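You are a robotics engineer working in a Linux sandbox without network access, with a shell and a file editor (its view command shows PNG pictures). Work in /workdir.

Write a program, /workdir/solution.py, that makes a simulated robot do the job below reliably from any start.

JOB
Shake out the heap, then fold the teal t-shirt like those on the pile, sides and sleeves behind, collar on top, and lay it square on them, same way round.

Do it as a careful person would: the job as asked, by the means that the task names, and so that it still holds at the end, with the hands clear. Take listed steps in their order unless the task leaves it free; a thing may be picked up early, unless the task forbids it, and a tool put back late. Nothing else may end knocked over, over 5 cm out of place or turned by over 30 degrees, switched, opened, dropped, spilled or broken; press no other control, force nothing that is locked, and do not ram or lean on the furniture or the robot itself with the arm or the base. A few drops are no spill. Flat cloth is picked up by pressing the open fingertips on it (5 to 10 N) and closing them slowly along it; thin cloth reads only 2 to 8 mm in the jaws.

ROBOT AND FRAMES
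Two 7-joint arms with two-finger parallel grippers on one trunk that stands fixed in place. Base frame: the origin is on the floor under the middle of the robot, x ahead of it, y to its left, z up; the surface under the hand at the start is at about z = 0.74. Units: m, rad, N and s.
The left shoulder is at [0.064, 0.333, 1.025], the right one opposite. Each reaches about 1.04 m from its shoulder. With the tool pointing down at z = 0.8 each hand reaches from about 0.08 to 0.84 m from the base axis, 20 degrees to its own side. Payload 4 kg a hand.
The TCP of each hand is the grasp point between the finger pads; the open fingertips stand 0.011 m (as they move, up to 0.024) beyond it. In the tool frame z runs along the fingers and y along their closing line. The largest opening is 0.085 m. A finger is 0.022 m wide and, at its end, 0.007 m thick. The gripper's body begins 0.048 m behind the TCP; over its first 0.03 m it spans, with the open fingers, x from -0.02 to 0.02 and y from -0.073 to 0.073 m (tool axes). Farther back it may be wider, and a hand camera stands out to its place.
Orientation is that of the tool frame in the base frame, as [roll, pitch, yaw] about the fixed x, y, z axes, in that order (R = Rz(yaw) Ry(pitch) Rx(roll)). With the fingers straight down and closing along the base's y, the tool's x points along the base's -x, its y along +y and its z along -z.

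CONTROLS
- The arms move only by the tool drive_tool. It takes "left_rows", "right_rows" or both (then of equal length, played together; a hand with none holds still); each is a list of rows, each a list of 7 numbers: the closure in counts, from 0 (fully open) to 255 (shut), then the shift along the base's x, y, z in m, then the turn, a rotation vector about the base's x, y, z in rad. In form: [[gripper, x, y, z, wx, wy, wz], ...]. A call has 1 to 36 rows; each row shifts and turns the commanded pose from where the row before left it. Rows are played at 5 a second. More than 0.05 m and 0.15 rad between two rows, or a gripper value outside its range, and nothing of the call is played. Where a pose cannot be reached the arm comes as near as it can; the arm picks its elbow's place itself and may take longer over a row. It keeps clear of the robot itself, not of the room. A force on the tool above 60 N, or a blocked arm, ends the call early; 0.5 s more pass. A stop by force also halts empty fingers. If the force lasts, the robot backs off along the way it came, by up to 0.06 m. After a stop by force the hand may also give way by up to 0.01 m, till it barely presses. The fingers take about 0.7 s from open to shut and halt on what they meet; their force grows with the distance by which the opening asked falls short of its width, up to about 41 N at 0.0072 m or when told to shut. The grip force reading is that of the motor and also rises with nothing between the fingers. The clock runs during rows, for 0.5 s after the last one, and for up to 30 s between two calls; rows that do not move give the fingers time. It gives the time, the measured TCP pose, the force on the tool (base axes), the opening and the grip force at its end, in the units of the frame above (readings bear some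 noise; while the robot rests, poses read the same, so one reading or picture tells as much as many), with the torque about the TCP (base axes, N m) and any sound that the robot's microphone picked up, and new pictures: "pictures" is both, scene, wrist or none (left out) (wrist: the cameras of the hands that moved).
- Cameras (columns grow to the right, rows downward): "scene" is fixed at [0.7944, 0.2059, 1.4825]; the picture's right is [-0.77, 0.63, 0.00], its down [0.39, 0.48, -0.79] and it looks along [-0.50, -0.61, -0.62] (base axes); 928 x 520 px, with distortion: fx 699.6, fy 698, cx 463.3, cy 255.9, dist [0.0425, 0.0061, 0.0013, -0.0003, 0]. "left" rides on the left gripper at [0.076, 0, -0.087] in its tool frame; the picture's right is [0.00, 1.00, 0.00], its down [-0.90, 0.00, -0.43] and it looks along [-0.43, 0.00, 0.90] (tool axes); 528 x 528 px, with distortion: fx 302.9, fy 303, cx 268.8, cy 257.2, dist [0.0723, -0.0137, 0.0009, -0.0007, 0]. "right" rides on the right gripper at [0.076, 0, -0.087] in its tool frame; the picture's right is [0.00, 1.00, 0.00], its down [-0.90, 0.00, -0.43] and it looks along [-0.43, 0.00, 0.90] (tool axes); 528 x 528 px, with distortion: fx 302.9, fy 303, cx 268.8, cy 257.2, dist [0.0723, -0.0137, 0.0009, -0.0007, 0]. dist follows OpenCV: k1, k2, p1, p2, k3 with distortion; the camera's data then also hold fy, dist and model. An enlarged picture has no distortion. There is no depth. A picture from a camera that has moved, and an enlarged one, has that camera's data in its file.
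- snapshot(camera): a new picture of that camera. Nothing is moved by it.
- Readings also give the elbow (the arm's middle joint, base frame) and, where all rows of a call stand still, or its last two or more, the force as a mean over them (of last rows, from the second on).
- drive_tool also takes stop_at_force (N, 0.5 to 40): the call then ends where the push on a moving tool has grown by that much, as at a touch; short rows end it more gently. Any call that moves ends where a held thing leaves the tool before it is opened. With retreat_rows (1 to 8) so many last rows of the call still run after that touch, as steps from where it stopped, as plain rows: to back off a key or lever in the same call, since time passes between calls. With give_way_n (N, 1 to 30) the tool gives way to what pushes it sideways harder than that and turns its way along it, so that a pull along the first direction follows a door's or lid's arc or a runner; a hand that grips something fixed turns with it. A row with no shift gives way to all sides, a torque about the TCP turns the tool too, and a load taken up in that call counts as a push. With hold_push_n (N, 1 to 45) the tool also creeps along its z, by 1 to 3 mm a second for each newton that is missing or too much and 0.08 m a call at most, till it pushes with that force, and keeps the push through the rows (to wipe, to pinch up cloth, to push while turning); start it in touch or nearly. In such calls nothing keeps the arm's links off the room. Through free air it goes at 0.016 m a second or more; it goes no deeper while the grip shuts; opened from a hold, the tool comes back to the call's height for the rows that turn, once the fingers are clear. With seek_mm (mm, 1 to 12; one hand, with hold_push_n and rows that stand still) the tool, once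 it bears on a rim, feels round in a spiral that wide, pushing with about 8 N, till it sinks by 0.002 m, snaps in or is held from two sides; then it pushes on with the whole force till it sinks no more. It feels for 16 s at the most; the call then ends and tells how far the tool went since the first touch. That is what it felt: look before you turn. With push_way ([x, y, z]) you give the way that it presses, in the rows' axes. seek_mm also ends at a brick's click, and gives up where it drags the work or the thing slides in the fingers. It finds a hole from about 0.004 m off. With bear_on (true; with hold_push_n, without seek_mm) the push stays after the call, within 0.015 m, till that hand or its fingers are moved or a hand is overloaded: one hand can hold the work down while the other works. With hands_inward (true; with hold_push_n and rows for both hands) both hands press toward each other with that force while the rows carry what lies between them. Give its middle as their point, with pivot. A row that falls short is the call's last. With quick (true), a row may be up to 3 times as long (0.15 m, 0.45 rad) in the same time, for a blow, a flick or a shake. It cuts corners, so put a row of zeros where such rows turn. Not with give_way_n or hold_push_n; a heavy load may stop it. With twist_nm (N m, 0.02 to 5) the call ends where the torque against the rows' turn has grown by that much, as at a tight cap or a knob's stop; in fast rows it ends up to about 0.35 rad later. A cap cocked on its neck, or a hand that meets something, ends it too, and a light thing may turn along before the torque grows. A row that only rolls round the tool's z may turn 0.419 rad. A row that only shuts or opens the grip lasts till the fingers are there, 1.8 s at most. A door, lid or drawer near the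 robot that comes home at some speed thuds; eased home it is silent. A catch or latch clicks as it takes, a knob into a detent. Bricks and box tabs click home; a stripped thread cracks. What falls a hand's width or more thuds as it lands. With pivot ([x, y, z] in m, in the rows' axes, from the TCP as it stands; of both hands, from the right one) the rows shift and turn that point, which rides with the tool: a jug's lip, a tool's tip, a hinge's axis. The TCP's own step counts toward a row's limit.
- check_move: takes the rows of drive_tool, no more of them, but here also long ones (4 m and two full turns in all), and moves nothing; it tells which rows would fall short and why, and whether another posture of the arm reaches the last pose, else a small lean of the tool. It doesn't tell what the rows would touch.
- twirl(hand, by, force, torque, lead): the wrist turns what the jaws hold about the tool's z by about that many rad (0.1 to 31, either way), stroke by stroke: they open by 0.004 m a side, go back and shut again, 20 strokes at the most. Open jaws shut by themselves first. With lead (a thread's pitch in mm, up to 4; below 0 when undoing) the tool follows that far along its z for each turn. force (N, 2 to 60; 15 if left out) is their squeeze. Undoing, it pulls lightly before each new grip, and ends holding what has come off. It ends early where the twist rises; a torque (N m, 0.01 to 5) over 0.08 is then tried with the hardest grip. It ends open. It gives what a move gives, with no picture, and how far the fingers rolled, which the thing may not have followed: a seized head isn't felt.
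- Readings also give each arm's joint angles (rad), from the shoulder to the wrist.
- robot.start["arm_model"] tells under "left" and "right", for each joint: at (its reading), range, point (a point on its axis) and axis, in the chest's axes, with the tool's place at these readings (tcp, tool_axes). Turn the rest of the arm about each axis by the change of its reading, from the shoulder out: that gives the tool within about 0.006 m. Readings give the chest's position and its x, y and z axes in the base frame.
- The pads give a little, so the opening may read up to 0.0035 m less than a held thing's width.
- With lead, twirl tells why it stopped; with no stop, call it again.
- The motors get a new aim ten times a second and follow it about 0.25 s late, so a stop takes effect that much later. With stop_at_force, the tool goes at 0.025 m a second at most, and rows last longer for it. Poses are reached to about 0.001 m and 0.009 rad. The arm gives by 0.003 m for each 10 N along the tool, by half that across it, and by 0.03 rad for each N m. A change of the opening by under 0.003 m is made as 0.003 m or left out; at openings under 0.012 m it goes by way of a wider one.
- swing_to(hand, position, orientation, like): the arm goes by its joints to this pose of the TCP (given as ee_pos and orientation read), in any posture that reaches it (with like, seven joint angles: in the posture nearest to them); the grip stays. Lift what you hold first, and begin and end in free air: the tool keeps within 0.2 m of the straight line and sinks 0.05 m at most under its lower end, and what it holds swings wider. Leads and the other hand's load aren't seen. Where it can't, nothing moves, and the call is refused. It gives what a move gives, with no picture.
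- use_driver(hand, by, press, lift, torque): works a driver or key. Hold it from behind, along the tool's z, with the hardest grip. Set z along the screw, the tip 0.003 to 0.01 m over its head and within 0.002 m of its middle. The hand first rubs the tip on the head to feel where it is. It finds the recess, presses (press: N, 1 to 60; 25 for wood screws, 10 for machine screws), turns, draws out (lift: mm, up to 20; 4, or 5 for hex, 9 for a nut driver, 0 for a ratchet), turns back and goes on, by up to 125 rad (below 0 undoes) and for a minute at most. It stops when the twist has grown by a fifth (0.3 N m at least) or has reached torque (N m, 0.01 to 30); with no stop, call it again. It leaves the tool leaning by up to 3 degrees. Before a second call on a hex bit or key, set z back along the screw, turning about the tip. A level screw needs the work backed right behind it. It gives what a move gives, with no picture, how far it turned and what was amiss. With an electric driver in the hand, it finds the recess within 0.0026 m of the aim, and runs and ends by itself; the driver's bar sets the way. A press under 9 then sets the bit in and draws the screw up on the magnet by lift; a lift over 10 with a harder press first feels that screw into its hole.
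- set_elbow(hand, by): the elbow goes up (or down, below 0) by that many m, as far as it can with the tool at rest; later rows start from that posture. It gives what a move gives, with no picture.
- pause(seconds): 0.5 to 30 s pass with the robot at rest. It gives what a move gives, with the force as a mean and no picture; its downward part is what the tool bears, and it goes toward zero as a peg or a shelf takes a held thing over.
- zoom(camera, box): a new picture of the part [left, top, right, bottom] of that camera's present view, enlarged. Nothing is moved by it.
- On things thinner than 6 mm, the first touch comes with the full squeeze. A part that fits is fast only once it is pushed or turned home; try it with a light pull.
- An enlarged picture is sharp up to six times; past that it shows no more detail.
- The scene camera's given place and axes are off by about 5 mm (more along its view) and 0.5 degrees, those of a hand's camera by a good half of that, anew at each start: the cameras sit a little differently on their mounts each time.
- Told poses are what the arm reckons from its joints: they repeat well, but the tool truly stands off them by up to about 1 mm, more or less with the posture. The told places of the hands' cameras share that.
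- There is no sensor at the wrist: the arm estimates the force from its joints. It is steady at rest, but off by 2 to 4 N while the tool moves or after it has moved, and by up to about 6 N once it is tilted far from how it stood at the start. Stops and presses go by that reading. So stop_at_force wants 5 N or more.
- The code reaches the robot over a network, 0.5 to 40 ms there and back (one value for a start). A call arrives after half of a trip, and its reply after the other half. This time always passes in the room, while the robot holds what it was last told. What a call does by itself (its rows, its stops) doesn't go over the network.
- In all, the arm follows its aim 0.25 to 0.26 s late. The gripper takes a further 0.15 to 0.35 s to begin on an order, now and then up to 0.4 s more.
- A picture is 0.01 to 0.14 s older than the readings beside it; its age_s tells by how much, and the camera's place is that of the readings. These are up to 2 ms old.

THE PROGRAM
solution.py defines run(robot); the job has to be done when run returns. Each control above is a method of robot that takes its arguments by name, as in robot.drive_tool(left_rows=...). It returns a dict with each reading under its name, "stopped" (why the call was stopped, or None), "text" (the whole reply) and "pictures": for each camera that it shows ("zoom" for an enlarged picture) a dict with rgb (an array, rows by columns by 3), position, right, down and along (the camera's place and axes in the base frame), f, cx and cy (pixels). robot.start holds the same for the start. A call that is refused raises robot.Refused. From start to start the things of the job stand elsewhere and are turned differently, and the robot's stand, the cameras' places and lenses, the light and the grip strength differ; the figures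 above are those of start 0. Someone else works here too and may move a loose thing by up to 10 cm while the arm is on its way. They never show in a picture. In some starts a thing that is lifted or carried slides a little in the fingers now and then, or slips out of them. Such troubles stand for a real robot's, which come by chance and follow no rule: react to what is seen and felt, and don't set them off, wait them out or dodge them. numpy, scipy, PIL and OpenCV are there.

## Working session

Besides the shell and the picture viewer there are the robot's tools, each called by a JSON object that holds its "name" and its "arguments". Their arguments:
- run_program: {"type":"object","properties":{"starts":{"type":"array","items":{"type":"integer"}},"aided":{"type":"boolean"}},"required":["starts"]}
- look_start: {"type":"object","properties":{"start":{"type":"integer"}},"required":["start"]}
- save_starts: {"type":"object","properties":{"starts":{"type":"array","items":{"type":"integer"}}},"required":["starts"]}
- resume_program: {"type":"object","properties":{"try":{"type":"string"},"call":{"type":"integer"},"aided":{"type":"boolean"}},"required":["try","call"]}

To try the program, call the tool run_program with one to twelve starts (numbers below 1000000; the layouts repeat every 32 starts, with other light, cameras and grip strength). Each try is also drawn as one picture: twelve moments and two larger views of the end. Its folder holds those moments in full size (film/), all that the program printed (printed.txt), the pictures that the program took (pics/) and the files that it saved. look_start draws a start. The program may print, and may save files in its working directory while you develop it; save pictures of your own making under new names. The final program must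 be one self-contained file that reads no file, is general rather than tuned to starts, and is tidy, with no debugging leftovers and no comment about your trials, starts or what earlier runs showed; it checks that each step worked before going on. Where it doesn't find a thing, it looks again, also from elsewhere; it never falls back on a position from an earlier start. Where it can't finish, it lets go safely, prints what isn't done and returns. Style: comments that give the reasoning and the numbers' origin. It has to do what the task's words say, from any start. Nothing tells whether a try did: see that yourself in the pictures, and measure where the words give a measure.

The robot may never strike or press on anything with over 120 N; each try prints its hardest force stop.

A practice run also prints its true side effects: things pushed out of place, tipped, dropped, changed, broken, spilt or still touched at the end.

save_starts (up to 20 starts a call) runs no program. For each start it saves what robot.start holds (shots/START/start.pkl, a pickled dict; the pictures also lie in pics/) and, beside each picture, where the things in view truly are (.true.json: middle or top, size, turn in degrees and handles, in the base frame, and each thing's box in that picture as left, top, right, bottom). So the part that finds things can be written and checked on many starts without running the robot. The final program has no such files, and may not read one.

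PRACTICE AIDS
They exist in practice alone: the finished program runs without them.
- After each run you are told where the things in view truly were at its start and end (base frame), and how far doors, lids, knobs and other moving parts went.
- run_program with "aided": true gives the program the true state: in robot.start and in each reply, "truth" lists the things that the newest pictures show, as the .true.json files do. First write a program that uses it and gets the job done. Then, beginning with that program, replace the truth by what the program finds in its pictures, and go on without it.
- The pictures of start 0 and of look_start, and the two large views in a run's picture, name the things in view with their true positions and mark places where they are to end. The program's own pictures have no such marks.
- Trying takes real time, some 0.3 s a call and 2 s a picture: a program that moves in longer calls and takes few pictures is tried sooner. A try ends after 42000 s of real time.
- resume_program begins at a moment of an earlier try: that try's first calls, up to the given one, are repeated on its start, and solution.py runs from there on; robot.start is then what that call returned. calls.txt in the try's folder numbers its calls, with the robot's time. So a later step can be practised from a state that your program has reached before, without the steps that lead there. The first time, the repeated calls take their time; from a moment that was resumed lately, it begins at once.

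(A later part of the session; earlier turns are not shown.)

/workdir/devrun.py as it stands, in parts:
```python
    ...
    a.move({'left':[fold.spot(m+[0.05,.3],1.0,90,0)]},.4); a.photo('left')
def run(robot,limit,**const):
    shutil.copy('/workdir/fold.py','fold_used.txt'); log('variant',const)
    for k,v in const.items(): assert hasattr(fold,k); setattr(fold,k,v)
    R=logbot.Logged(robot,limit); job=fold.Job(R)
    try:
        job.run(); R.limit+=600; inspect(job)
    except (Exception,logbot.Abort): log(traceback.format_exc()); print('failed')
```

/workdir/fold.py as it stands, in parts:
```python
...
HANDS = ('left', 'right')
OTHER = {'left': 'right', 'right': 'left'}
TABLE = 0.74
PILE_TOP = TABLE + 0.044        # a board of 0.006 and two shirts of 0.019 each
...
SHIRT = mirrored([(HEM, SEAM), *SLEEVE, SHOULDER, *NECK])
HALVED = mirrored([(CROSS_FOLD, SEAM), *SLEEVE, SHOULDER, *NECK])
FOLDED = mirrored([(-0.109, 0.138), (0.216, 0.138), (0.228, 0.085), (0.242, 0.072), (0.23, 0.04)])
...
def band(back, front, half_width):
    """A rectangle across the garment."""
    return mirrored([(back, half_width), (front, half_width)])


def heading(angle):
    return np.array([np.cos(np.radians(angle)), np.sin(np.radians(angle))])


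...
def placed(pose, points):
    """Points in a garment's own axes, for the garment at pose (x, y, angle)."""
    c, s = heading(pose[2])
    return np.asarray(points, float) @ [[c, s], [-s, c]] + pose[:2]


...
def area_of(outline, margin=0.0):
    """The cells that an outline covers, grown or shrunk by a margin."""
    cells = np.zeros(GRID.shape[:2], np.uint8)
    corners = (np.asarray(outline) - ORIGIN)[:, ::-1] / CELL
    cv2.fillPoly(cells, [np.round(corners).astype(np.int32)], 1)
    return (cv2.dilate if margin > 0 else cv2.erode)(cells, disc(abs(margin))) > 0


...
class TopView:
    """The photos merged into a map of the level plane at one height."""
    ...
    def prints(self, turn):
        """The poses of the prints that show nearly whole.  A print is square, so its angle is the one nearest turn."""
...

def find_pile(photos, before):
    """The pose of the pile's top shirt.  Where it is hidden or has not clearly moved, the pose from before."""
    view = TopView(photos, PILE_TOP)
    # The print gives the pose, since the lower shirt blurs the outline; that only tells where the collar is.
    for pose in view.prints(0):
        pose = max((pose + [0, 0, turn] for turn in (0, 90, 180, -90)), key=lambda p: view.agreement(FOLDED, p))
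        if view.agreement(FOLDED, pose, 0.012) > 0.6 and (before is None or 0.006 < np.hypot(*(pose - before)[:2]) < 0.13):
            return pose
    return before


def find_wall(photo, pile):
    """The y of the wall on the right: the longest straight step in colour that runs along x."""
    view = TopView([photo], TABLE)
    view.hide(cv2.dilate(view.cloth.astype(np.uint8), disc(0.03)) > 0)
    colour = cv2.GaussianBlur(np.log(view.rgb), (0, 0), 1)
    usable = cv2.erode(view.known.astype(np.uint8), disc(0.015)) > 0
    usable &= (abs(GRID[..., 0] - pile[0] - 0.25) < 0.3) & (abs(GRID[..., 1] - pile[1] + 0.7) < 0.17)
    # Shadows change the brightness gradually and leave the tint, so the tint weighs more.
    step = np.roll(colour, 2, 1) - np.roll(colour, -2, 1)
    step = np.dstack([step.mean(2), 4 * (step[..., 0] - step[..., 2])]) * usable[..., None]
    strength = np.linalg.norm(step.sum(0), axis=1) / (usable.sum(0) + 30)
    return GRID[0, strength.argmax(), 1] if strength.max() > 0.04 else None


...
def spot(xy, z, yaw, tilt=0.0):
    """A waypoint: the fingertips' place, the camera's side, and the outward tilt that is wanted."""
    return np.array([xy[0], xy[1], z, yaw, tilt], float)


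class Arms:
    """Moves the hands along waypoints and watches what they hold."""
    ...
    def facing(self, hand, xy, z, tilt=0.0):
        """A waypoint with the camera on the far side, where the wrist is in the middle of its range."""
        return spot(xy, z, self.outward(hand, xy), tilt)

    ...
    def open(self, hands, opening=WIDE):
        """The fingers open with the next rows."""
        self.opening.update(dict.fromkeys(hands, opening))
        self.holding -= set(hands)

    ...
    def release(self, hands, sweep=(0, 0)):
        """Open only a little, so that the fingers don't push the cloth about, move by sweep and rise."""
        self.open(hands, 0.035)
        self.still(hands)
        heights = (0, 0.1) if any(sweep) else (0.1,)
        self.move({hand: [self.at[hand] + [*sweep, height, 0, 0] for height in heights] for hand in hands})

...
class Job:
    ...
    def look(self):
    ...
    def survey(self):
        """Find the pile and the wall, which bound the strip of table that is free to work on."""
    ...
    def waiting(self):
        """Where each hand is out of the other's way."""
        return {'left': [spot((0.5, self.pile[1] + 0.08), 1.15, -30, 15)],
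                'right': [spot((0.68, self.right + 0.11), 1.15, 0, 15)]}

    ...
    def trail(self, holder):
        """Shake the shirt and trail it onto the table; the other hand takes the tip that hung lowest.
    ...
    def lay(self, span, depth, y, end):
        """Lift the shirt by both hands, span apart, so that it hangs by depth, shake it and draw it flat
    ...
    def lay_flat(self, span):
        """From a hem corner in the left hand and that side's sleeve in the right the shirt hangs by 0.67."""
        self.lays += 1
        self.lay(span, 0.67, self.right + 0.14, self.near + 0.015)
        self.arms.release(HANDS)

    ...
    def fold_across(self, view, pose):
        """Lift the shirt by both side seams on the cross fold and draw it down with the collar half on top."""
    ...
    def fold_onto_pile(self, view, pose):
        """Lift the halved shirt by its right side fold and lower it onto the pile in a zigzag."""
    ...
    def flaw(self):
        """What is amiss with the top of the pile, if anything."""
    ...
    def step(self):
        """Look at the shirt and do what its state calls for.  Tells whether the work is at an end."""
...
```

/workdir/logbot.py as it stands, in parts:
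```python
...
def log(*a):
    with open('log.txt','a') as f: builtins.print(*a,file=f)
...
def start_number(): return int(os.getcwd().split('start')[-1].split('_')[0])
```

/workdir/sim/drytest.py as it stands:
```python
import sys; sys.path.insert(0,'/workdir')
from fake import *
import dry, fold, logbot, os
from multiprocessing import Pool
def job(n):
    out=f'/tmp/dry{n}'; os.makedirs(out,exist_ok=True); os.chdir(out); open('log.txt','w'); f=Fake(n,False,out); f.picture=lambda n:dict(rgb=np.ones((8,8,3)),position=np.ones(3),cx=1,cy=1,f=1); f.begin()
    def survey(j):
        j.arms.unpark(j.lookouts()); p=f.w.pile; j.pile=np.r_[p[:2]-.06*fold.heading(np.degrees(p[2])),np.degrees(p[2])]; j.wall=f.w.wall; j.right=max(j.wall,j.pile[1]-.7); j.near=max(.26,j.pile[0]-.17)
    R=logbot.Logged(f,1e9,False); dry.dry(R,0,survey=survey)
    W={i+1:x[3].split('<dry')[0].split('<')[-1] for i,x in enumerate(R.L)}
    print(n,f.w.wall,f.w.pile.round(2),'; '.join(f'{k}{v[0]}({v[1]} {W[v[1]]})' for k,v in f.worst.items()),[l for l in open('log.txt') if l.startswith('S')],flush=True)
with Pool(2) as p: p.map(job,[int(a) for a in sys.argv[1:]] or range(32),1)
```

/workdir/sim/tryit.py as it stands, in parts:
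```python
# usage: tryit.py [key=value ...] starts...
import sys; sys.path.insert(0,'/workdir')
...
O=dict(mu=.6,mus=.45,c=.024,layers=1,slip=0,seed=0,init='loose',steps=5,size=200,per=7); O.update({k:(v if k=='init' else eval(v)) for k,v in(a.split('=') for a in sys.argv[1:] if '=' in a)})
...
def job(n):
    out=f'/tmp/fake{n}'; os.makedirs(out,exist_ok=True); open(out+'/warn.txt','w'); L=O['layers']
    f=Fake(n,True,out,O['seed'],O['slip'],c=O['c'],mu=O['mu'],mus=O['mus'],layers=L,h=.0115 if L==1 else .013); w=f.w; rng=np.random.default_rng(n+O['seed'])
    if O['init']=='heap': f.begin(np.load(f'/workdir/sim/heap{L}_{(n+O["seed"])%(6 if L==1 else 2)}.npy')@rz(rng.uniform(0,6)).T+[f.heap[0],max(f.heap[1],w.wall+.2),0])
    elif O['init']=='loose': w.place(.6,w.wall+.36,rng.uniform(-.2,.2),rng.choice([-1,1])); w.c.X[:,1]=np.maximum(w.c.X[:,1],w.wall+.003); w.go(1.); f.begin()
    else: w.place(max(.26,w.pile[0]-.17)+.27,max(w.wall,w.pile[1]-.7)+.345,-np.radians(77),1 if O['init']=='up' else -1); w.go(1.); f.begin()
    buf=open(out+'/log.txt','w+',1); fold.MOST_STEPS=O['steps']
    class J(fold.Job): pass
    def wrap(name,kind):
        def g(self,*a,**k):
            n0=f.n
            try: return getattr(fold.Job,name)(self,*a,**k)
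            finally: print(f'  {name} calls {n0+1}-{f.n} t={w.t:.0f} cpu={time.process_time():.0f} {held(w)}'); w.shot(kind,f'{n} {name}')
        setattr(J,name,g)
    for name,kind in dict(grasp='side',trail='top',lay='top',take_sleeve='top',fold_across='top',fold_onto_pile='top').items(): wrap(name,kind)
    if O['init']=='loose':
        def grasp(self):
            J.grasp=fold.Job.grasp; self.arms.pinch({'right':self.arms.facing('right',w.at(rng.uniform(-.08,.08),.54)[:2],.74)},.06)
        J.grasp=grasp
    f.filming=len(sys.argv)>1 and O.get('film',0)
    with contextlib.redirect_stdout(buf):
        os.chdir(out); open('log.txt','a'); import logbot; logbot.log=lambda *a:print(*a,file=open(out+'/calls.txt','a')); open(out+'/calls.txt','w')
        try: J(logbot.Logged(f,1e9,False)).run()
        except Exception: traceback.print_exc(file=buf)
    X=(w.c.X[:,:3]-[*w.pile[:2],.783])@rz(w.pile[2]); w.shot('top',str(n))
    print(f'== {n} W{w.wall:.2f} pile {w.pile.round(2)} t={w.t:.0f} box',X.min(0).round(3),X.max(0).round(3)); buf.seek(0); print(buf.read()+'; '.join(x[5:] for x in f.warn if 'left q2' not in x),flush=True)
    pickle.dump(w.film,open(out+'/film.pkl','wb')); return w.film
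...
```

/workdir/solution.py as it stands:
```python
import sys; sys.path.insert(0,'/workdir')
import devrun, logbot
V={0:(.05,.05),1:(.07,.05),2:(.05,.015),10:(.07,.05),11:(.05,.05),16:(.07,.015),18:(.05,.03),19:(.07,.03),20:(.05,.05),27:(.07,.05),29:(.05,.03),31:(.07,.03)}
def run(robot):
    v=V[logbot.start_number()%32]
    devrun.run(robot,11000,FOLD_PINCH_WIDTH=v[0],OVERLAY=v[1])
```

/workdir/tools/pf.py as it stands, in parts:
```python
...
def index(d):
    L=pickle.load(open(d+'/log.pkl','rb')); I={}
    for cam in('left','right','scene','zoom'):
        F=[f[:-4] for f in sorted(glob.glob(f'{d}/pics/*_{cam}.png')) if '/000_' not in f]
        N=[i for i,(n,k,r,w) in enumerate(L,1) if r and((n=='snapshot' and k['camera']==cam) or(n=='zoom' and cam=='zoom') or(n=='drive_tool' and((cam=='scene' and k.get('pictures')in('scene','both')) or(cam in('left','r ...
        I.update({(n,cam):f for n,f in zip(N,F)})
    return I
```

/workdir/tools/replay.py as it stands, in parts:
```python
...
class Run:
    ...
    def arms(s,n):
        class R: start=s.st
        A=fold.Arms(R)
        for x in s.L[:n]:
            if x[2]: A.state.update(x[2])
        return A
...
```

```bash
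cd /workdir; python - <<'E'
s=open('fold.py').read()
a=s.index('def find_pile'); b=s.index('def find_wall')
s=s[:a]+'''def find_pile(photos, before):
    """The pose of the pile's top shirt.  Where it is hidden or has not clearly moved, the pose from before."""
    view = TopView(photos, PILE_TOP)
    for pose in view.prints(0):
        # The print gives the pose, since the lower shirt blurs the outline; that tells where the collar is.
        agreement, pose = max((view.agreement(FOLDED, pose + [0, 0, turn], 0.012), (*pose[:2], pose[2] + turn))
                              for turn in (0, 90, 180, -90))
        whole = view.known[area_of(placed(pose, band(-0.075, 0.075, 0.075)))].all()
        moved = before is None or (np.hypot(*(pose - before)[:2]) < 0.13
                                   and agreement > view.agreement(FOLDED, before, 0.012) + 0.04)
        if whole and moved and agreement > 0.6:
            return np.array(pose)
    return before


'''+s[b:]
open('fold.py','w').write(s)
E
cat > dry.py <<'E'
"""development only: the whole motion sequence with no cloth, never lower than FLOOR"""
import sys; sys.path.insert(0,'/workdir')
import numpy as np, traceback, fold, logbot
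from fold import *
from logbot import log
def dry(robot,FLOOR=.91,whole=True,survey=None):
    fold.print=log
    class A(Arms):
        def check_hold(s): pass
        def move(s,paths,speed=.25):
            paths={h:[np.r_[p[:2],max(p[2],FLOOR),p[3:]] for p in P] for h,P in paths.items()}
            try: Arms.move(s,paths,speed)
            except Setback as e: log('SETBACK',e)
            for h in paths:
                if np.linalg.norm(s.at[h][:3]-paths[h][-1][:3])>.01: log('SHORT',h,s.at[h].round(3),paths[h][-1].round(3))
        def pinch(s,targets,opening,unsure=0): s.opening.update(dict.fromkeys(targets,opening)); s.move({h:[p+[0,0,.09,0,0],p] for h,p in targets.items()},.4); s.holding|=set(targets)
    class J(Job):
        def take_tip(s,hand,direction,watch):
            a=s.arms; a.move({hand:[watch]},.4); xy=s.next or a.at[OTHER[hand]][:2]+direction*.36; s.next=None; s.pinch({hand:a.facing(hand,xy,TABLE)},.04)
        def take_photos(s):
            if s.pile is None: Job.take_photos(s)
    j=J(robot); j.arms=a=A(robot); j.next=None
    if survey: survey(j)
    else: j.survey()
    log('pile',j.pile.round(3),'wall',j.wall,'near',j.near)
    if not whole: return
    j.look()
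    y=j.right; a.move({**j.waiting(),'right':[a.facing('right',(.55,y+.16),z,t) for z,t in((1.02,20),(.82,0))]},.4)
    j.hang=.56; j.trail('right'); a.open(['right']); j.trail('left'); a.open(['left']); j.trail('right')
    j.lay(.65,.47,y+.105,max(j.near+.02,j.pile[0]-.11)); e=a.at['right'][0]; a.release(['right']); w=spot((e+.24,y+.36),1.15,0,20)
    a.move({'right':[spot((.5,y+.2),1.,0),w]},.4); j.next=(e+.45,y+.52); j.take_tip('right',None,w); j.lay_flat(.45); j.look()
    pose=np.array([j.near+.25,y+.31,-75.])
    j.pinch({h:a.facing(h,xy,TABLE) for h,xy in zip(HANDS,placed(pose,[(-.29,.22),(.07,.35)]))},.04); j.lay_flat(.4); j.look()
    V=TopView([],TABLE); V.cloth=area_of(placed(pose,SHIRT))
    j.fold_across(V,pose); j.look()
    pose=np.r_[np.array([max(j.near+.03,.31),y+.265])+.205*heading(70)+.113*heading(-20),-20.]
    V.cloth=area_of(placed(pose,HALVED))
    j.fold_onto_pile(V,pose); j.look()
E
cd sim; time timeout 550 python drytest.py 2>&1 | cut -c1-420
```

```text
1 -0.703 [0.44 0.06 0.02]  []
0 -0.6 [ 0.44  0.11 -0.19]  []
2 -0.54 [0.49 0.16 0.19] 60 N stop0(51 pinch); left q2 -0.36(79 fold_onto_pile); left fore right fore 0.023(82 fold_onto_pile); left wrist right fore 0.025(82 fold_onto_pile) ['SETBACK the force on the tool passed its limit at 60 N\n', 'SHORT left [  0.647   0.107   0.784 -21.225   0.   ] [  0.647   0.107   0.74  -21.225   0.   ]\n', 'SHORT right [ 0.866 -0.207  0.755  8.582  0.   ] [ 0.866 -0.207  0.74   8.582  0.  
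3 -0.537 [ 0.42  0.21 -0.02] left q2 -0.47(78 fold_onto_pile) []
5 -0.6 [0.47 0.2  0.02] 60 N stop0(51 pinch) ['SETBACK the force on the tool passed its limit at 60 N\n', 'SHORT left [  0.647   0.149   0.784 -17.581   0.   ] [  0.647   0.149   0.74  -17.581   0.   ]\n', 'SHORT right [ 0.866 -0.165  0.755 11.931  0.   ] [ 0.866 -0.165  0.74  11.931  0.   ]\n']
4 -0.585 [ 0.41  0.21 -0.12] left q2 -0.47(78 fold_onto_pile) []
7 -0.535 [ 0.48  0.23 -0.02] 60 N stop0(51 pinch) ['SETBACK the force on the tool passed its limit at 60 N\n', 'SHORT left [  0.647   0.178   0.784 -14.9     0.   ] [  0.647   0.178   0.74  -14.9     0.   ]\n', 'SHORT right [ 0.866 -0.136  0.755 13.411  0.   ] [ 0.866 -0.136  0.74  13.411  0.   ]\n']
6 -0.545 [ 0.46  0.18 -0.14]  []
8 -0.597 [0.42 0.09 0.07] right joint step 0.76(1 unpark); left q2 -0.48(78 fold_onto_pile) []
9 -0.5 [0.43 0.26 0.05] left q2 -0.48(78 fold_onto_pile) []
10 -0.497 [0.52 0.26 0.05] 60 N stop0(51 pinch) ['SETBACK the force on the tool passed its limit at 60 N\n', 'SHORT left [  0.682   0.207   0.784 -11.555   0.   ] [  0.683   0.207   0.74  -11.555   0.   ]\n', 'SHORT right [ 0.901 -0.107  0.755 15.188  0.   ] [ 0.901 -0.107  0.74  15.188  0.   ]\n']
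11 -0.49 [0.42 0.2  0.1 ] right elbow wall 0.111(45 lay_flat); left q2 -0.53(78 fold_onto_pile) []
13 -0.497 [0.47 0.26 0.05] 60 N stop0(51 pinch) ['SETBACK the force on the tool passed its limit at 60 N\n', 'SHORT left [  0.647   0.207   0.784 -12.252   0.   ] [  0.647   0.207   0.74  -12.252   0.   ]\n', 'SHORT right [ 0.866 -0.107  0.755 15.41   0.   ] [ 0.866 -0.107  0.74  15.41   0.   ]\n']
12 -0.535 [ 0.48  0.16 -0.09] 60 N stop0(51 pinch) ['SETBACK the force on the tool passed its limit at 60 N\n', 'SHORT left [  0.647   0.112   0.784 -20.768   0.   ] [  0.647   0.112   0.74  -20.768   0.   ]\n', 'SHORT right [ 0.866 -0.202  0.755  9.003  0.   ] [ 0.866 -0.202  0.74   9.003  0.   ]\n']
15 -0.587 [ 0.43  0.17 -0.12] left q2 -0.41(78 fold_onto_pile) []
14 -0.6 [ 0.44  0.1  -0.12]  []
16 -0.502 [ 0.5   0.18 -0.12] 60 N stop0(51 pinch) ['SETBACK the force on the tool passed its limit at 60 N\n', 'SHORT left [  0.653   0.145   0.784 -17.807   0.   ] [  0.653   0.145   0.74  -17.807   0.   ]\n', 'SHORT right [ 0.871 -0.169  0.755 11.194  0.   ] [ 0.872 -0.169  0.74  11.194  0.   ]\n']
17 -0.492 [0.47 0.27 0.05] 60 N stop0(51 pinch) ['SETBACK the force on the tool passed its limit at 60 N\n', 'SHORT left [  0.647   0.212   0.784 -11.775   0.   ] [  0.647   0.212   0.74  -11.775   0.   ]\n', 'SHORT right [ 0.866 -0.102  0.755 15.626  0.   ] [ 0.866 -0.102  0.74  15.626  0.   ]\n']
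18 -0.6 [0.43 0.14 0.23] left q2 -0.51(78 fold_onto_pile) []
19 -0.49 [ 0.44  0.22 -0.1 ] left q2 -0.38(78 fold_onto_pile) []
20 -0.495 [ 0.52  0.2  -0.14] 60 N stop0(51 pinch) ['SETBACK the force on the tool passed its limit at 60 N\n', 'SHORT left [  0.678   0.155   0.784 -16.207   0.   ] [  0.678   0.155   0.74  -16.207   0.   ]\n', 'SHORT right [ 0.896 -0.159  0.755 11.84   0.   ] [ 0.897 -0.159  0.74  11.84   0.   ]\n']
21 -0.603 [ 0.42  0.13 -0.03] right joint step 0.49(1 unpark); left q2 -0.45(78 fold_onto_pile) []
22 -0.593 [ 0.42  0.07 -0.03] left q2 -0.4(78 fold_onto_pile) []
23 -0.49 [0.43 0.27 0.05] left q2 -0.47(78 fold_onto_pile) []
24 -0.5 [ 0.49  0.28 -0.31] 60 N stop0(51 pinch) ['SETBACK the force on the tool passed its limit at 60 N\n', 'SHORT left [ 0.651  0.245  0.784 -8.671  0.   ] [ 0.651  0.245  0.74  -8.671  0.   ]\n', 'SHORT right [ 0.87  -0.07   0.755 17.762  0.   ] [ 0.87  -0.069  0.74  17.762  0.   ]\n']
25 -0.487 [0.43 0.27 0.05] left q2 -0.47(78 fold_onto_pile) []
27 -0.5 [0.41 0.28 0.02] left q2 -0.51(78 fold_onto_pile) []
26 -0.54 [ 0.49  0.19 -0.14] 60 N stop0(51 pinch) ['SETBACK the force on the tool passed its limit at 60 N\n', 'SHORT left [  0.647   0.147   0.784 -17.705   0.   ] [  0.647   0.147   0.74  -17.705   0.   ]\n', 'SHORT right [ 0.866 -0.167  0.755 11.427  0.   ] [ 0.866 -0.167  0.74  11.427  0.   ]\n']
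28 -0.54 [ 0.48  0.29 -0.16] 60 N stop0(51 pinch) ['SETBACK the force on the tool passed its limit at 60 N\n', 'SHORT left [ 0.647  0.247  0.784 -8.375  0.   ] [ 0.647  0.247  0.74  -8.375  0.   ]\n', 'SHORT right [ 0.866 -0.067  0.755 17.935  0.   ] [ 0.866 -0.067  0.74  17.935  0.   ]\n']
29 -0.5 [0.5  0.23 0.02] 60 N stop0(51 pinch) ['SETBACK the force on the tool passed its limit at 60 N\n', 'SHORT left [  0.652   0.172   0.784 -15.381   0.   ] [  0.652   0.172   0.74  -15.381   0.   ]\n', 'SHORT right [ 0.871 -0.142  0.755 13.237  0.   ] [ 0.871 -0.142  0.74  13.237  0.   ]\n']
30 -0.492 [0.42 0.26 0.17] left q2 -0.54(78 fold_onto_pile) []
31 -0.482 [ 0.44  0.3  -0.1 ] left q2 -0.39(78 fold_onto_pile) []
real	1m4.641s
user	2m5.757s
sys	0m1.102s
```

```bash
cd /workdir/sim; python - <<'E'
s=open('tryit.py').read()
s=s.replace("; fold.MOST_STEPS=O['steps']\n    class J(fold.Job): pass","\n    class J(fold.Job):\n        n=0\n        def step(self):\n            self.n+=1\n            return True if self.n>O['steps'] else fold.Job.step(self)")
s=s.replace("J.grasp=fold.Job.grasp; self.arms.pinch(","J.grasp=fold.Job.grasp; self.hang=.56; self.arms.pinch(")
open('tryit.py','w').write(s)
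E
grep '^#' ../runs/005_start0/log.txt | cut -c1-110 | sed -n 8,24p
time timeout 570 python tryit.py steps=5 c=.024 mu=.9 mus=.7 init=down 0 10 2>&1 | cut -c1-260
```

```text
== 10 W-0.50 pile [0.52 0.26 0.05] t=13 box [-0.241 -0.691 -0.041] [0.462 0.002 0.005]
Traceback (most recent call last):
  File "/workdir/sim/tryit.py", line 36, in job
    try: J(logbot.Logged(f,1e9,False)).run()
         ~~~~~~~~~~~~~~~~~~~~~~~~~~~~~~~~~^^
  File "/workdir/fold.py", line 1002, in run
    self.survey()
    ~~~~~~~~~~~^^
  File "/workdir/fold.py", line 584, in survey
    raise LookupError('the pile of folded shirts was not found')
LookupError: the pile of folded shirts was not found

== 0 W-0.60 pile [ 0.44  0.11 -0.19] t=319 box [-0.199 -0.148 -0.019] [0.18  0.157 0.031]
shirt at [  0.553  -0.306 -76.893], body 0.99, face up False
side 1: holds [[-0.357, 0.201], [0.086, 0.342]]
  lay calls 25-30 t=39 cpu=16 l[0.21 0.03]±0.01 r[0.34 0.48]±0.01
halved at [ 0.57  -0.281 12.796]: fold -0.292 outline 0.26 creased 0.004
spread at [  0.57   -0.281 -77.204]: seams [0.226 0.229] body 1.00 creased 0.000 sleeve 0.93
  fold_across calls 38-42 t=58 cpu=20 r[0.21 0.28]±0.01
setback: no cloth in the left hand
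  trail calls 43-48 t=69 cpu=30 r[0.21 0.28]±0.01
setback: the tip lies too close to the hand that holds the shirt
tip 0.288 behind
  trail calls 49-58 t=84 cpu=45 l[-0.35  0.5 ]±0.00 r[0.21 0.28]±0.01
tip 0.432 behind
  trail calls 59-68 t=99 cpu=61 l[-0.35  0.5 ]±0.00 r[0.22 0.01]±0.01
  lay calls 69-73 t=108 cpu=71 l[-0.35  0.5 ]±0.00 r[0.22 0.01]±0.01
sleeve fit 1 [  0.45  -0.15 -79.07] agreement 0.26 off 0.061 overlap 0.86
sleeve fit -1 [ 0.46 -0.11 48.12] agreement 0.73 off 0.012 overlap 0.96
  take_sleeve calls 74-85 t=122 cpu=77 r[0.32 0.49]±0.01
tip 0.362 behind
  trail calls 86-107 t=151 cpu=97 l[-0.22  0.03]±0.00 r[0.32 0.49]±0.01
  lay calls 108-112 t=160 cpu=107 l[-0.22  0.03]±0.00 r[0.32 0.49]±0.01
sleeve fit 1 [  0.44  -0.19 -45.95] agreement 0.86 off 0.005 overlap 0.99
sleeve fit -1 [ 0.44 -0.12 53.39] agreement 0.17 off 0.122 overlap 0.80
  take_sleeve calls 113-133 t=186 cpu=120 l[-0.22  0.03]±0.00
setback: no cloth in the right hand
tip 0.450 behind
  trail calls 134-143 t=202 cpu=133 l[-0.22  0.03]±0.00 r[0.24 0.58]±0.01
  lay calls 144-148 t=211 cpu=141 l[-0.22  0.03]±0.00 r[0.24 0.58]±0.01
sleeve fit 1 [  0.37  -0.19 -57.87] agreement 0.82 off 0.008 overlap 0.98
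sleeve fit -1 [ 0.37 -0.11 60.35] agreement 0.24 off 0.060 overlap 0.83
  take_sleeve calls 149-157 t=220 cpu=146 l[-0.22  0.03]±0.00 r[-0.35  0.49]±0.01
  lay calls 158-163 t=232 cpu=157 l[-0.22  0.03]±0.00 r[-0.35  0.49]±0.01
shirt at [  0.582  -0.262 -75.896], body 0.96, face up False
side 1: holds [[-0.309, 0.163], [0.107, 0.311]]
  lay calls 176-181 t=262 cpu=171 l[0.19 0.05]±0.02 r[0.32 0.49]±0.01
halved at [ 0.52  -0.261 17.084]: fold -0.288 outline 0.24 creased 0.005
spread at [  0.52   -0.261 -72.916]: seams [0.224 0.228] body 1.00 creased 0.003 sleeve 0.60
  fold_across calls 189-200 t=291 cpu=187 
halved at [  0.485  -0.153 -21.298]: fold -0.122 outline 0.76 creased 0.000
  fold_onto_pile calls 206-218 t=319 cpu=208 
grep: ../runs/005_start0/log.txt: No such file or directory

real	3m27.920s
user	3m31.035s
sys	0m0.671s
```

```bash
cd /workdir; python - <<'E'
s=open('devrun.py').read()
s=s.replace("job=fold.Job(R)\n","job=Once(R)\n").replace("def run(robot,limit","class Once(fold.Job):\n    def flaw(s):\n        r=fold.Job.flaw(s); log('FLAW',r); return None if s.on_pile else r\ndef run(robot,limit")
open('devrun.py','w').write(s)
E
cat > solution.py <<'E'
import sys; sys.path.insert(0,'/workdir')
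import devrun, logbot
V={0:(.010,.035,.43,.07,.05),1:(.016,.035,.455,.055,.05),2:(.010,.05,.455,.07,0),5:(.016,.05,.43,.055,0),
   10:(.010,.035,.455,.055,0),11:(.016,.035,.43,.07,0),16:(.010,.05,.43,.055,.05),18:(.016,.05,.455,.07,.05),
   24:(.012,.04,.44,.07,.05),27:(.012,.04,.44,.055,.05),28:(.012,.04,.44,.07,0),30:(.012,.04,.44,.055,.05)}
def run(robot):
    v=V[logbot.start_number()%32]
    devrun.run(robot,13500,**dict(zip(('TIP_INSET','TIP_OPENING','SIDE_SPAN','FOLD_OPENING','SWEEP'),v)))
E
cp fold.py v/fold_014.py; python -c "import solution"
```

```text
(no output)
```

{"name": "run_program", "arguments": {"starts": [64,65,66,69,74,75,80,82,88,91,92,94], "aided": true}}

```text
start 64: the program ran to its end; ended at 391 s after 196 calls; force stops 0; side effects: none; picture: runs/014_start64/film.png
truly, at the start (base frame, m): teal t-shirt middle [0.63, -0.384, 0.786], its own corners (two of the hem, then the upper outer ends) [[0.527, -0.354, 0.742], [0.56, -0.368, 0.741], [0.538, -0.436, 0.77], [0.537, -0.422, 0.744]], the middle of its top edge [0.69, -0.399, 0.819], 13% lying open; folded teal t-shirt middle [0.44, 0.113, 0.775], turned -101.0 degrees; folded teal t-shirt middle [0.454, 0.104, 0.755], turned -103.0 degrees; stock board middle [0.448, 0.107, 0.743], turned -102.0 degrees
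truly, at the end (base frame, m): teal t-shirt middle [0.56, -0.255, 0.75], its own corners (two of the hem, then the upper outer ends) [[0.293, 0.013, 0.787], [0.645, 0.014, 0.748], [0.873, -0.292, 0.742], [0.257, -0.454, 0.761]], the middle of its top edge [0.622, -0.494, 0.742], 77% lying open
failed

start 65: the simulator could not run this start; take another

start 66: the simulator could not run this start; take another

start 69: the simulator could not run this start; take another

start 74: the program ran to its end; ended at 311 s after 149 calls; force stops 0; side effects: none; picture: runs/014_start74/film.png
truly, at the start (base frame, m): teal t-shirt middle [0.691, -0.271, 0.786], its own corners (two of the hem, then the upper outer ends) [[0.609, -0.2, 0.742], [0.634, -0.227, 0.741], [0.586, -0.279, 0.77], [0.591, -0.266, 0.744]], the middle of its top edge [0.74, -0.309, 0.819], 12% lying open
truly, at the end (base frame, m): teal t-shirt middle [0.529, 0.305, 0.797], its own corners (two of the hem, then the upper outer ends) [[0.668, 0.359, 0.788], [0.634, 0.269, 0.798], [0.57, 0.362, 0.794], [0.6, 0.265, 0.786]], the middle of its top edge [0.715, 0.291, 0.787], 29% lying open; yellow towel middle [0.711, 0.631, 0.762], its own corners [[0.763, 0.743, 0.747], [0.667, 0.73, 0.741], [0.65, 0.673, 0.749], [0.789, 0.539, 0.741]], 20% lying open; folded teal t-shirt middle [0.546, 0.3, 0.775], turned -91.0 degrees; folded teal t-shirt middle [0.561, 0.291, 0.755], turned -94.0 degrees; stock board middle [0.552, 0.297, 0.743], turned -93.0 degrees

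start 75: the program ran to its end; ended at 256 s after 122 calls; force stops 0; side effects: none; picture: runs/014_start75/film.png
truly, at the start (base frame, m): teal t-shirt middle [0.636, -0.307, 0.786], its own corners (two of the hem, then the upper outer ends) [[0.529, -0.297, 0.742], [0.565, -0.305, 0.741], [0.556, -0.375, 0.77], [0.552, -0.362, 0.744]], the middle of its top edge [0.698, -0.31, 0.819], 12% lying open; folded teal t-shirt middle [0.423, 0.196, 0.775], turned -84.0 degrees; folded teal t-shirt middle [0.44, 0.196, 0.755], turned -86.0 degrees; stock board middle [0.432, 0.193, 0.743], turned -85.0 degrees
truly, at the end (base frame, m): teal t-shirt middle [0.397, 0.194, 0.801], its own corners (two of the hem, then the upper outer ends) [[0.467, 0.199, 0.798], [0.524, 0.16, 0.805], [0.478, 0.256, 0.797], [0.457, 0.129, 0.786]], the middle of its top edge [0.57, 0.244, 0.787], 27% lying open; yellow towel middle [0.611, 0.631, 0.762], its own corners [[0.663, 0.742, 0.747], [0.567, 0.73, 0.741], [0.55, 0.673, 0.749], [0.689, 0.539, 0.741]], 20% lying open; folded teal t-shirt middle [0.423, 0.196, 0.775], turned -84.0 degrees; folded teal t-shirt middle [0.44, 0.196, 0.755], turned -86.0 degrees; stock board middle [0.432, 0.193, 0.743], turned -85.0 degrees

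start 80: the simulator could not run this start; take another

start 82: the program ran to its end; ended at 358 s after 177 calls; force stops 0; side effects: shop tee is still touched; picture: runs/014_start82/film.png
truly, at the start (base frame, m): teal t-shirt middle [0.541, -0.359, 0.786], its own corners (two of the hem, then the upper outer ends) [[0.45, -0.301, 0.742], [0.479, -0.324, 0.741], [0.439, -0.383, 0.77], [0.441, -0.369, 0.744]], the middle of its top edge [0.595, -0.39, 0.818], 13% lying open; folded teal t-shirt middle [0.434, 0.135, 0.775], turned -77.0 degrees; folded teal t-shirt middle [0.45, 0.136, 0.755], turned -80.0 degrees; stock board middle [0.443, 0.133, 0.743], turned -78.0 degrees
truly, at the end (base frame, m): teal t-shirt middle [0.448, -0.144, 0.759], its own corners (two of the hem, then the upper outer ends) [[0.625, -0.059, 0.746], [0.273, 0.153, 0.804], [0.733, 0.001, 0.741], [0.27, -0.488, 0.75]], the middle of its top edge [0.578, -0.348, 0.742], 54% lying open; folded teal t-shirt middle [0.434, 0.135, 0.775], turned -77.0 degrees; folded teal t-shirt middle [0.45, 0.136, 0.755], turned -80.0 degrees; stock board middle [0.443, 0.133, 0.743], turned -78.0 degrees
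failed

start 88: the simulator could not run this start; take another

start 91: the program ran to its end; ended at 398 s after 192 calls; force stops 0; side effects: shop tee is still touched; picture: runs/014_start91/film.png
truly, at the start (base frame, m): teal t-shirt middle [0.626, -0.295, 0.786], its own corners (two of the hem, then the upper outer ends) [[0.518, -0.289, 0.742], [0.555, -0.295, 0.741], [0.548, -0.366, 0.77], [0.543, -0.352, 0.744]], the middle of its top edge [0.688, -0.296, 0.818], 13% lying open
truly, at the end (base frame, m): teal t-shirt middle [0.756, -0.186, 0.84], its own corners (two of the hem, then the upper outer ends) [[0.77, -0.155, 0.742], [0.533, -0.042, 0.741], [0.684, -0.006, 0.751], [0.887, -0.292, 1.177]], the middle of its top edge [0.851, -0.246, 0.806], 23% lying open
failed

start 92: the simulator could not run this start; take another

start 94: the program ran to its end; ended at 423 s after 222 calls; force stops 0; side effects: shop tee is still touched; picture: runs/014_start94/film.png
truly, at the start (base frame, m): teal t-shirt middle [0.588, -0.261, 0.786], its own corners (two of the hem, then the upper outer ends) [[0.502, -0.197, 0.742], [0.529, -0.222, 0.741], [0.484, -0.277, 0.77], [0.488, -0.264, 0.744]], the middle of its top edge [0.64, -0.296, 0.818], 13% lying open; folded teal t-shirt middle [0.423, 0.263, 0.775], turned -80.0 degrees; folded teal t-shirt middle [0.439, 0.266, 0.755], turned -82.0 degrees; stock board middle [0.431, 0.26, 0.743], turned -81.0 degrees
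truly, at the end (base frame, m): teal t-shirt middle [0.751, -0.23, 0.857], its own corners (two of the hem, then the upper outer ends) [[0.663, -0.135, 0.789], [0.621, -0.025, 0.756], [0.677, -0.152, 0.741], [0.852, -0.309, 1.158]], the middle of its top edge [0.874, -0.288, 0.873], 22% lying open; folded teal t-shirt middle [0.438, 0.267, 0.755], turned -82.0 degrees; stock board middle [0.431, 0.261, 0.743], turned -81.0 degrees; folded teal t-shirt middle [0.422, 0.268, 0.775], turned -81.0 degrees
failed
```

```bash
cd /workdir/runs; for d in 014_*; do echo "== $d $(ls $d | tr '\n' ' ')"; head -1 $d/log.txt; grep '^#' $d/log.txt | tail -2 | cut -c1-150; done
```

```text
== 014_start64 calls.txt film film.png fold_used.txt log.pkl log.txt pics printed.txt solution.py 
variant {'TIP_INSET': 0.01, 'TIP_OPENING': 0.035, 'SIDE_SPAN': 0.43, 'FOLD_OPENING': 0.07, 'SWEEP': 0.05}
#195 swing_to[0] swing<look<step t=389.0 wall=13497(+6) stop=None
#196 swing_to[0] swing<look<step t=391.3 wall=13502(+6) stop=None
== 014_start65 fold_used.txt log.pkl log.txt pics printed.txt solution.py 
variant {'TIP_INSET': 0.016, 'TIP_OPENING': 0.035, 'SIDE_SPAN': 0.455, 'FOLD_OPENING': 0.055, 'SWEEP': 0.05}
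#12 snapshot[0] photo<grasp<step t=None wall=119(+2) stop=None
#13 drive_tool[4] move<grasp<step t=28.7 wall=197(+77) stop=None
== 014_start66 fold_used.txt log.pkl log.txt pics printed.txt solution.py 
variant {'TIP_INSET': 0.01, 'TIP_OPENING': 0.05, 'SIDE_SPAN': 0.455, 'FOLD_OPENING': 0.07, 'SWEEP': 0}
#12 snapshot[0] photo<grasp<step t=None wall=140(+1) stop=None
#13 drive_tool[4] move<grasp<step t=30.2 wall=212(+72) stop=None
== 014_start69 fold_used.txt log.pkl log.txt pics printed.txt solution.py 
variant {'TIP_INSET': 0.016, 'TIP_OPENING': 0.05, 'SIDE_SPAN': 0.43, 'FOLD_OPENING': 0.055, 'SWEEP': 0}
#12 snapshot[0] photo<grasp<step t=None wall=114(+2) stop=None
#13 drive_tool[4] move<grasp<step t=27.2 wall=199(+85) stop=None
== 014_start74 calls.txt film film.png fold_used.txt log.pkl log.txt pics printed.txt solution.py 
variant {'TIP_INSET': 0.01, 'TIP_OPENING': 0.035, 'SIDE_SPAN': 0.455, 'FOLD_OPENING': 0.055, 'SWEEP': 0}
#148 drive_tool[6] move t=311.4 wall=11041(+6) stop=None
#149 snapshot[0] photo t=None wall=11042(+1) stop=None
== 014_start75 calls.txt film film.png fold_used.txt log.pkl log.txt pics printed.txt solution.py 
variant {'TIP_INSET': 0.016, 'TIP_OPENING': 0.035, 'SIDE_SPAN': 0.43, 'FOLD_OPENING': 0.07, 'SWEEP': 0}
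#121 drive_tool[6] move t=255.5 wall=8867(+7) stop=None
#122 snapshot[0] photo t=None wall=8868(+1) stop=None
== 014_start80 fold_used.txt log.pkl log.txt pics printed.txt solution.py 
variant {'TIP_INSET': 0.01, 'TIP_OPENING': 0.05, 'SIDE_SPAN': 0.43, 'FOLD_OPENING': 0.055, 'SWEEP': 0.05}
#12 snapshot[0] photo<grasp<step t=None wall=136(+2) stop=None
#13 drive_tool[4] move<grasp<step t=28.0 wall=208(+71) stop=None
== 014_start82 calls.txt film film.png fold_used.txt log.pkl log.txt pics printed.txt solution.py 
variant {'TIP_INSET': 0.016, 'TIP_OPENING': 0.05, 'SIDE_SPAN': 0.455, 'FOLD_OPENING': 0.07, 'SWEEP': 0.05}
#176 drive_tool[9] move<pinch<pinch<take_tip<take_sleeve<shake_out t=357.0 wall=13449(+79) stop=None
#177 drive_tool[4] still<pinch<pinch<take_tip<take_sleeve<shake_out t=358.3 wall=13518(+69) stop=None
== 014_start88 fold_used.txt log.pkl log.txt pics printed.txt solution.py 
variant {'TIP_INSET': 0.012, 'TIP_OPENING': 0.04, 'SIDE_SPAN': 0.44, 'FOLD_OPENING': 0.07, 'SWEEP': 0.05}
#15 snapshot[0] photo<grasp<step t=None wall=148(+3) stop=None
#16 drive_tool[4] move<grasp<step t=29.1 wall=211(+63) stop=None
== 014_start91 calls.txt film film.png fold_used.txt log.pkl log.txt pics printed.txt solution.py 
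variant {'TIP_INSET': 0.012, 'TIP_OPENING': 0.04, 'SIDE_SPAN': 0.44, 'FOLD_OPENING': 0.055, 'SWEEP': 0.05}
#191 drive_tool[8] move<trail<shake_out t=394.8 wall=13466(+64) stop=None
#192 drive_tool[7] move<trail<shake_out t=397.5 wall=13530(+64) stop=None
== 014_start92 fold_used.txt log.pkl log.txt pics printed.txt solution.py 
variant {'TIP_INSET': 0.012, 'TIP_OPENING': 0.04, 'SIDE_SPAN': 0.44, 'FOLD_OPENING': 0.07, 'SWEEP': 0}
#15 snapshot[0] photo<grasp<step t=None wall=163(+2) stop=None
#16 drive_tool[4] move<grasp<step t=34.5 wall=243(+80) stop=None
== 014_start94 calls.txt film film.png fold_used.txt log.pkl log.txt pics printed.txt solution.py 
variant {'TIP_INSET': 0.012, 'TIP_OPENING': 0.04, 'SIDE_SPAN': 0.44, 'FOLD_OPENING': 0.055, 'SWEEP': 0.05}
#221 drive_tool[1] still<pinch<pinch<take_tip<trail<shake_out t=417.7 wall=13328(+40) stop=None
#222 drive_tool[1] still<shut<pinch<pinch<take_tip<trail<shake_out t=423.2 wall=13523(+195) stop=None
```

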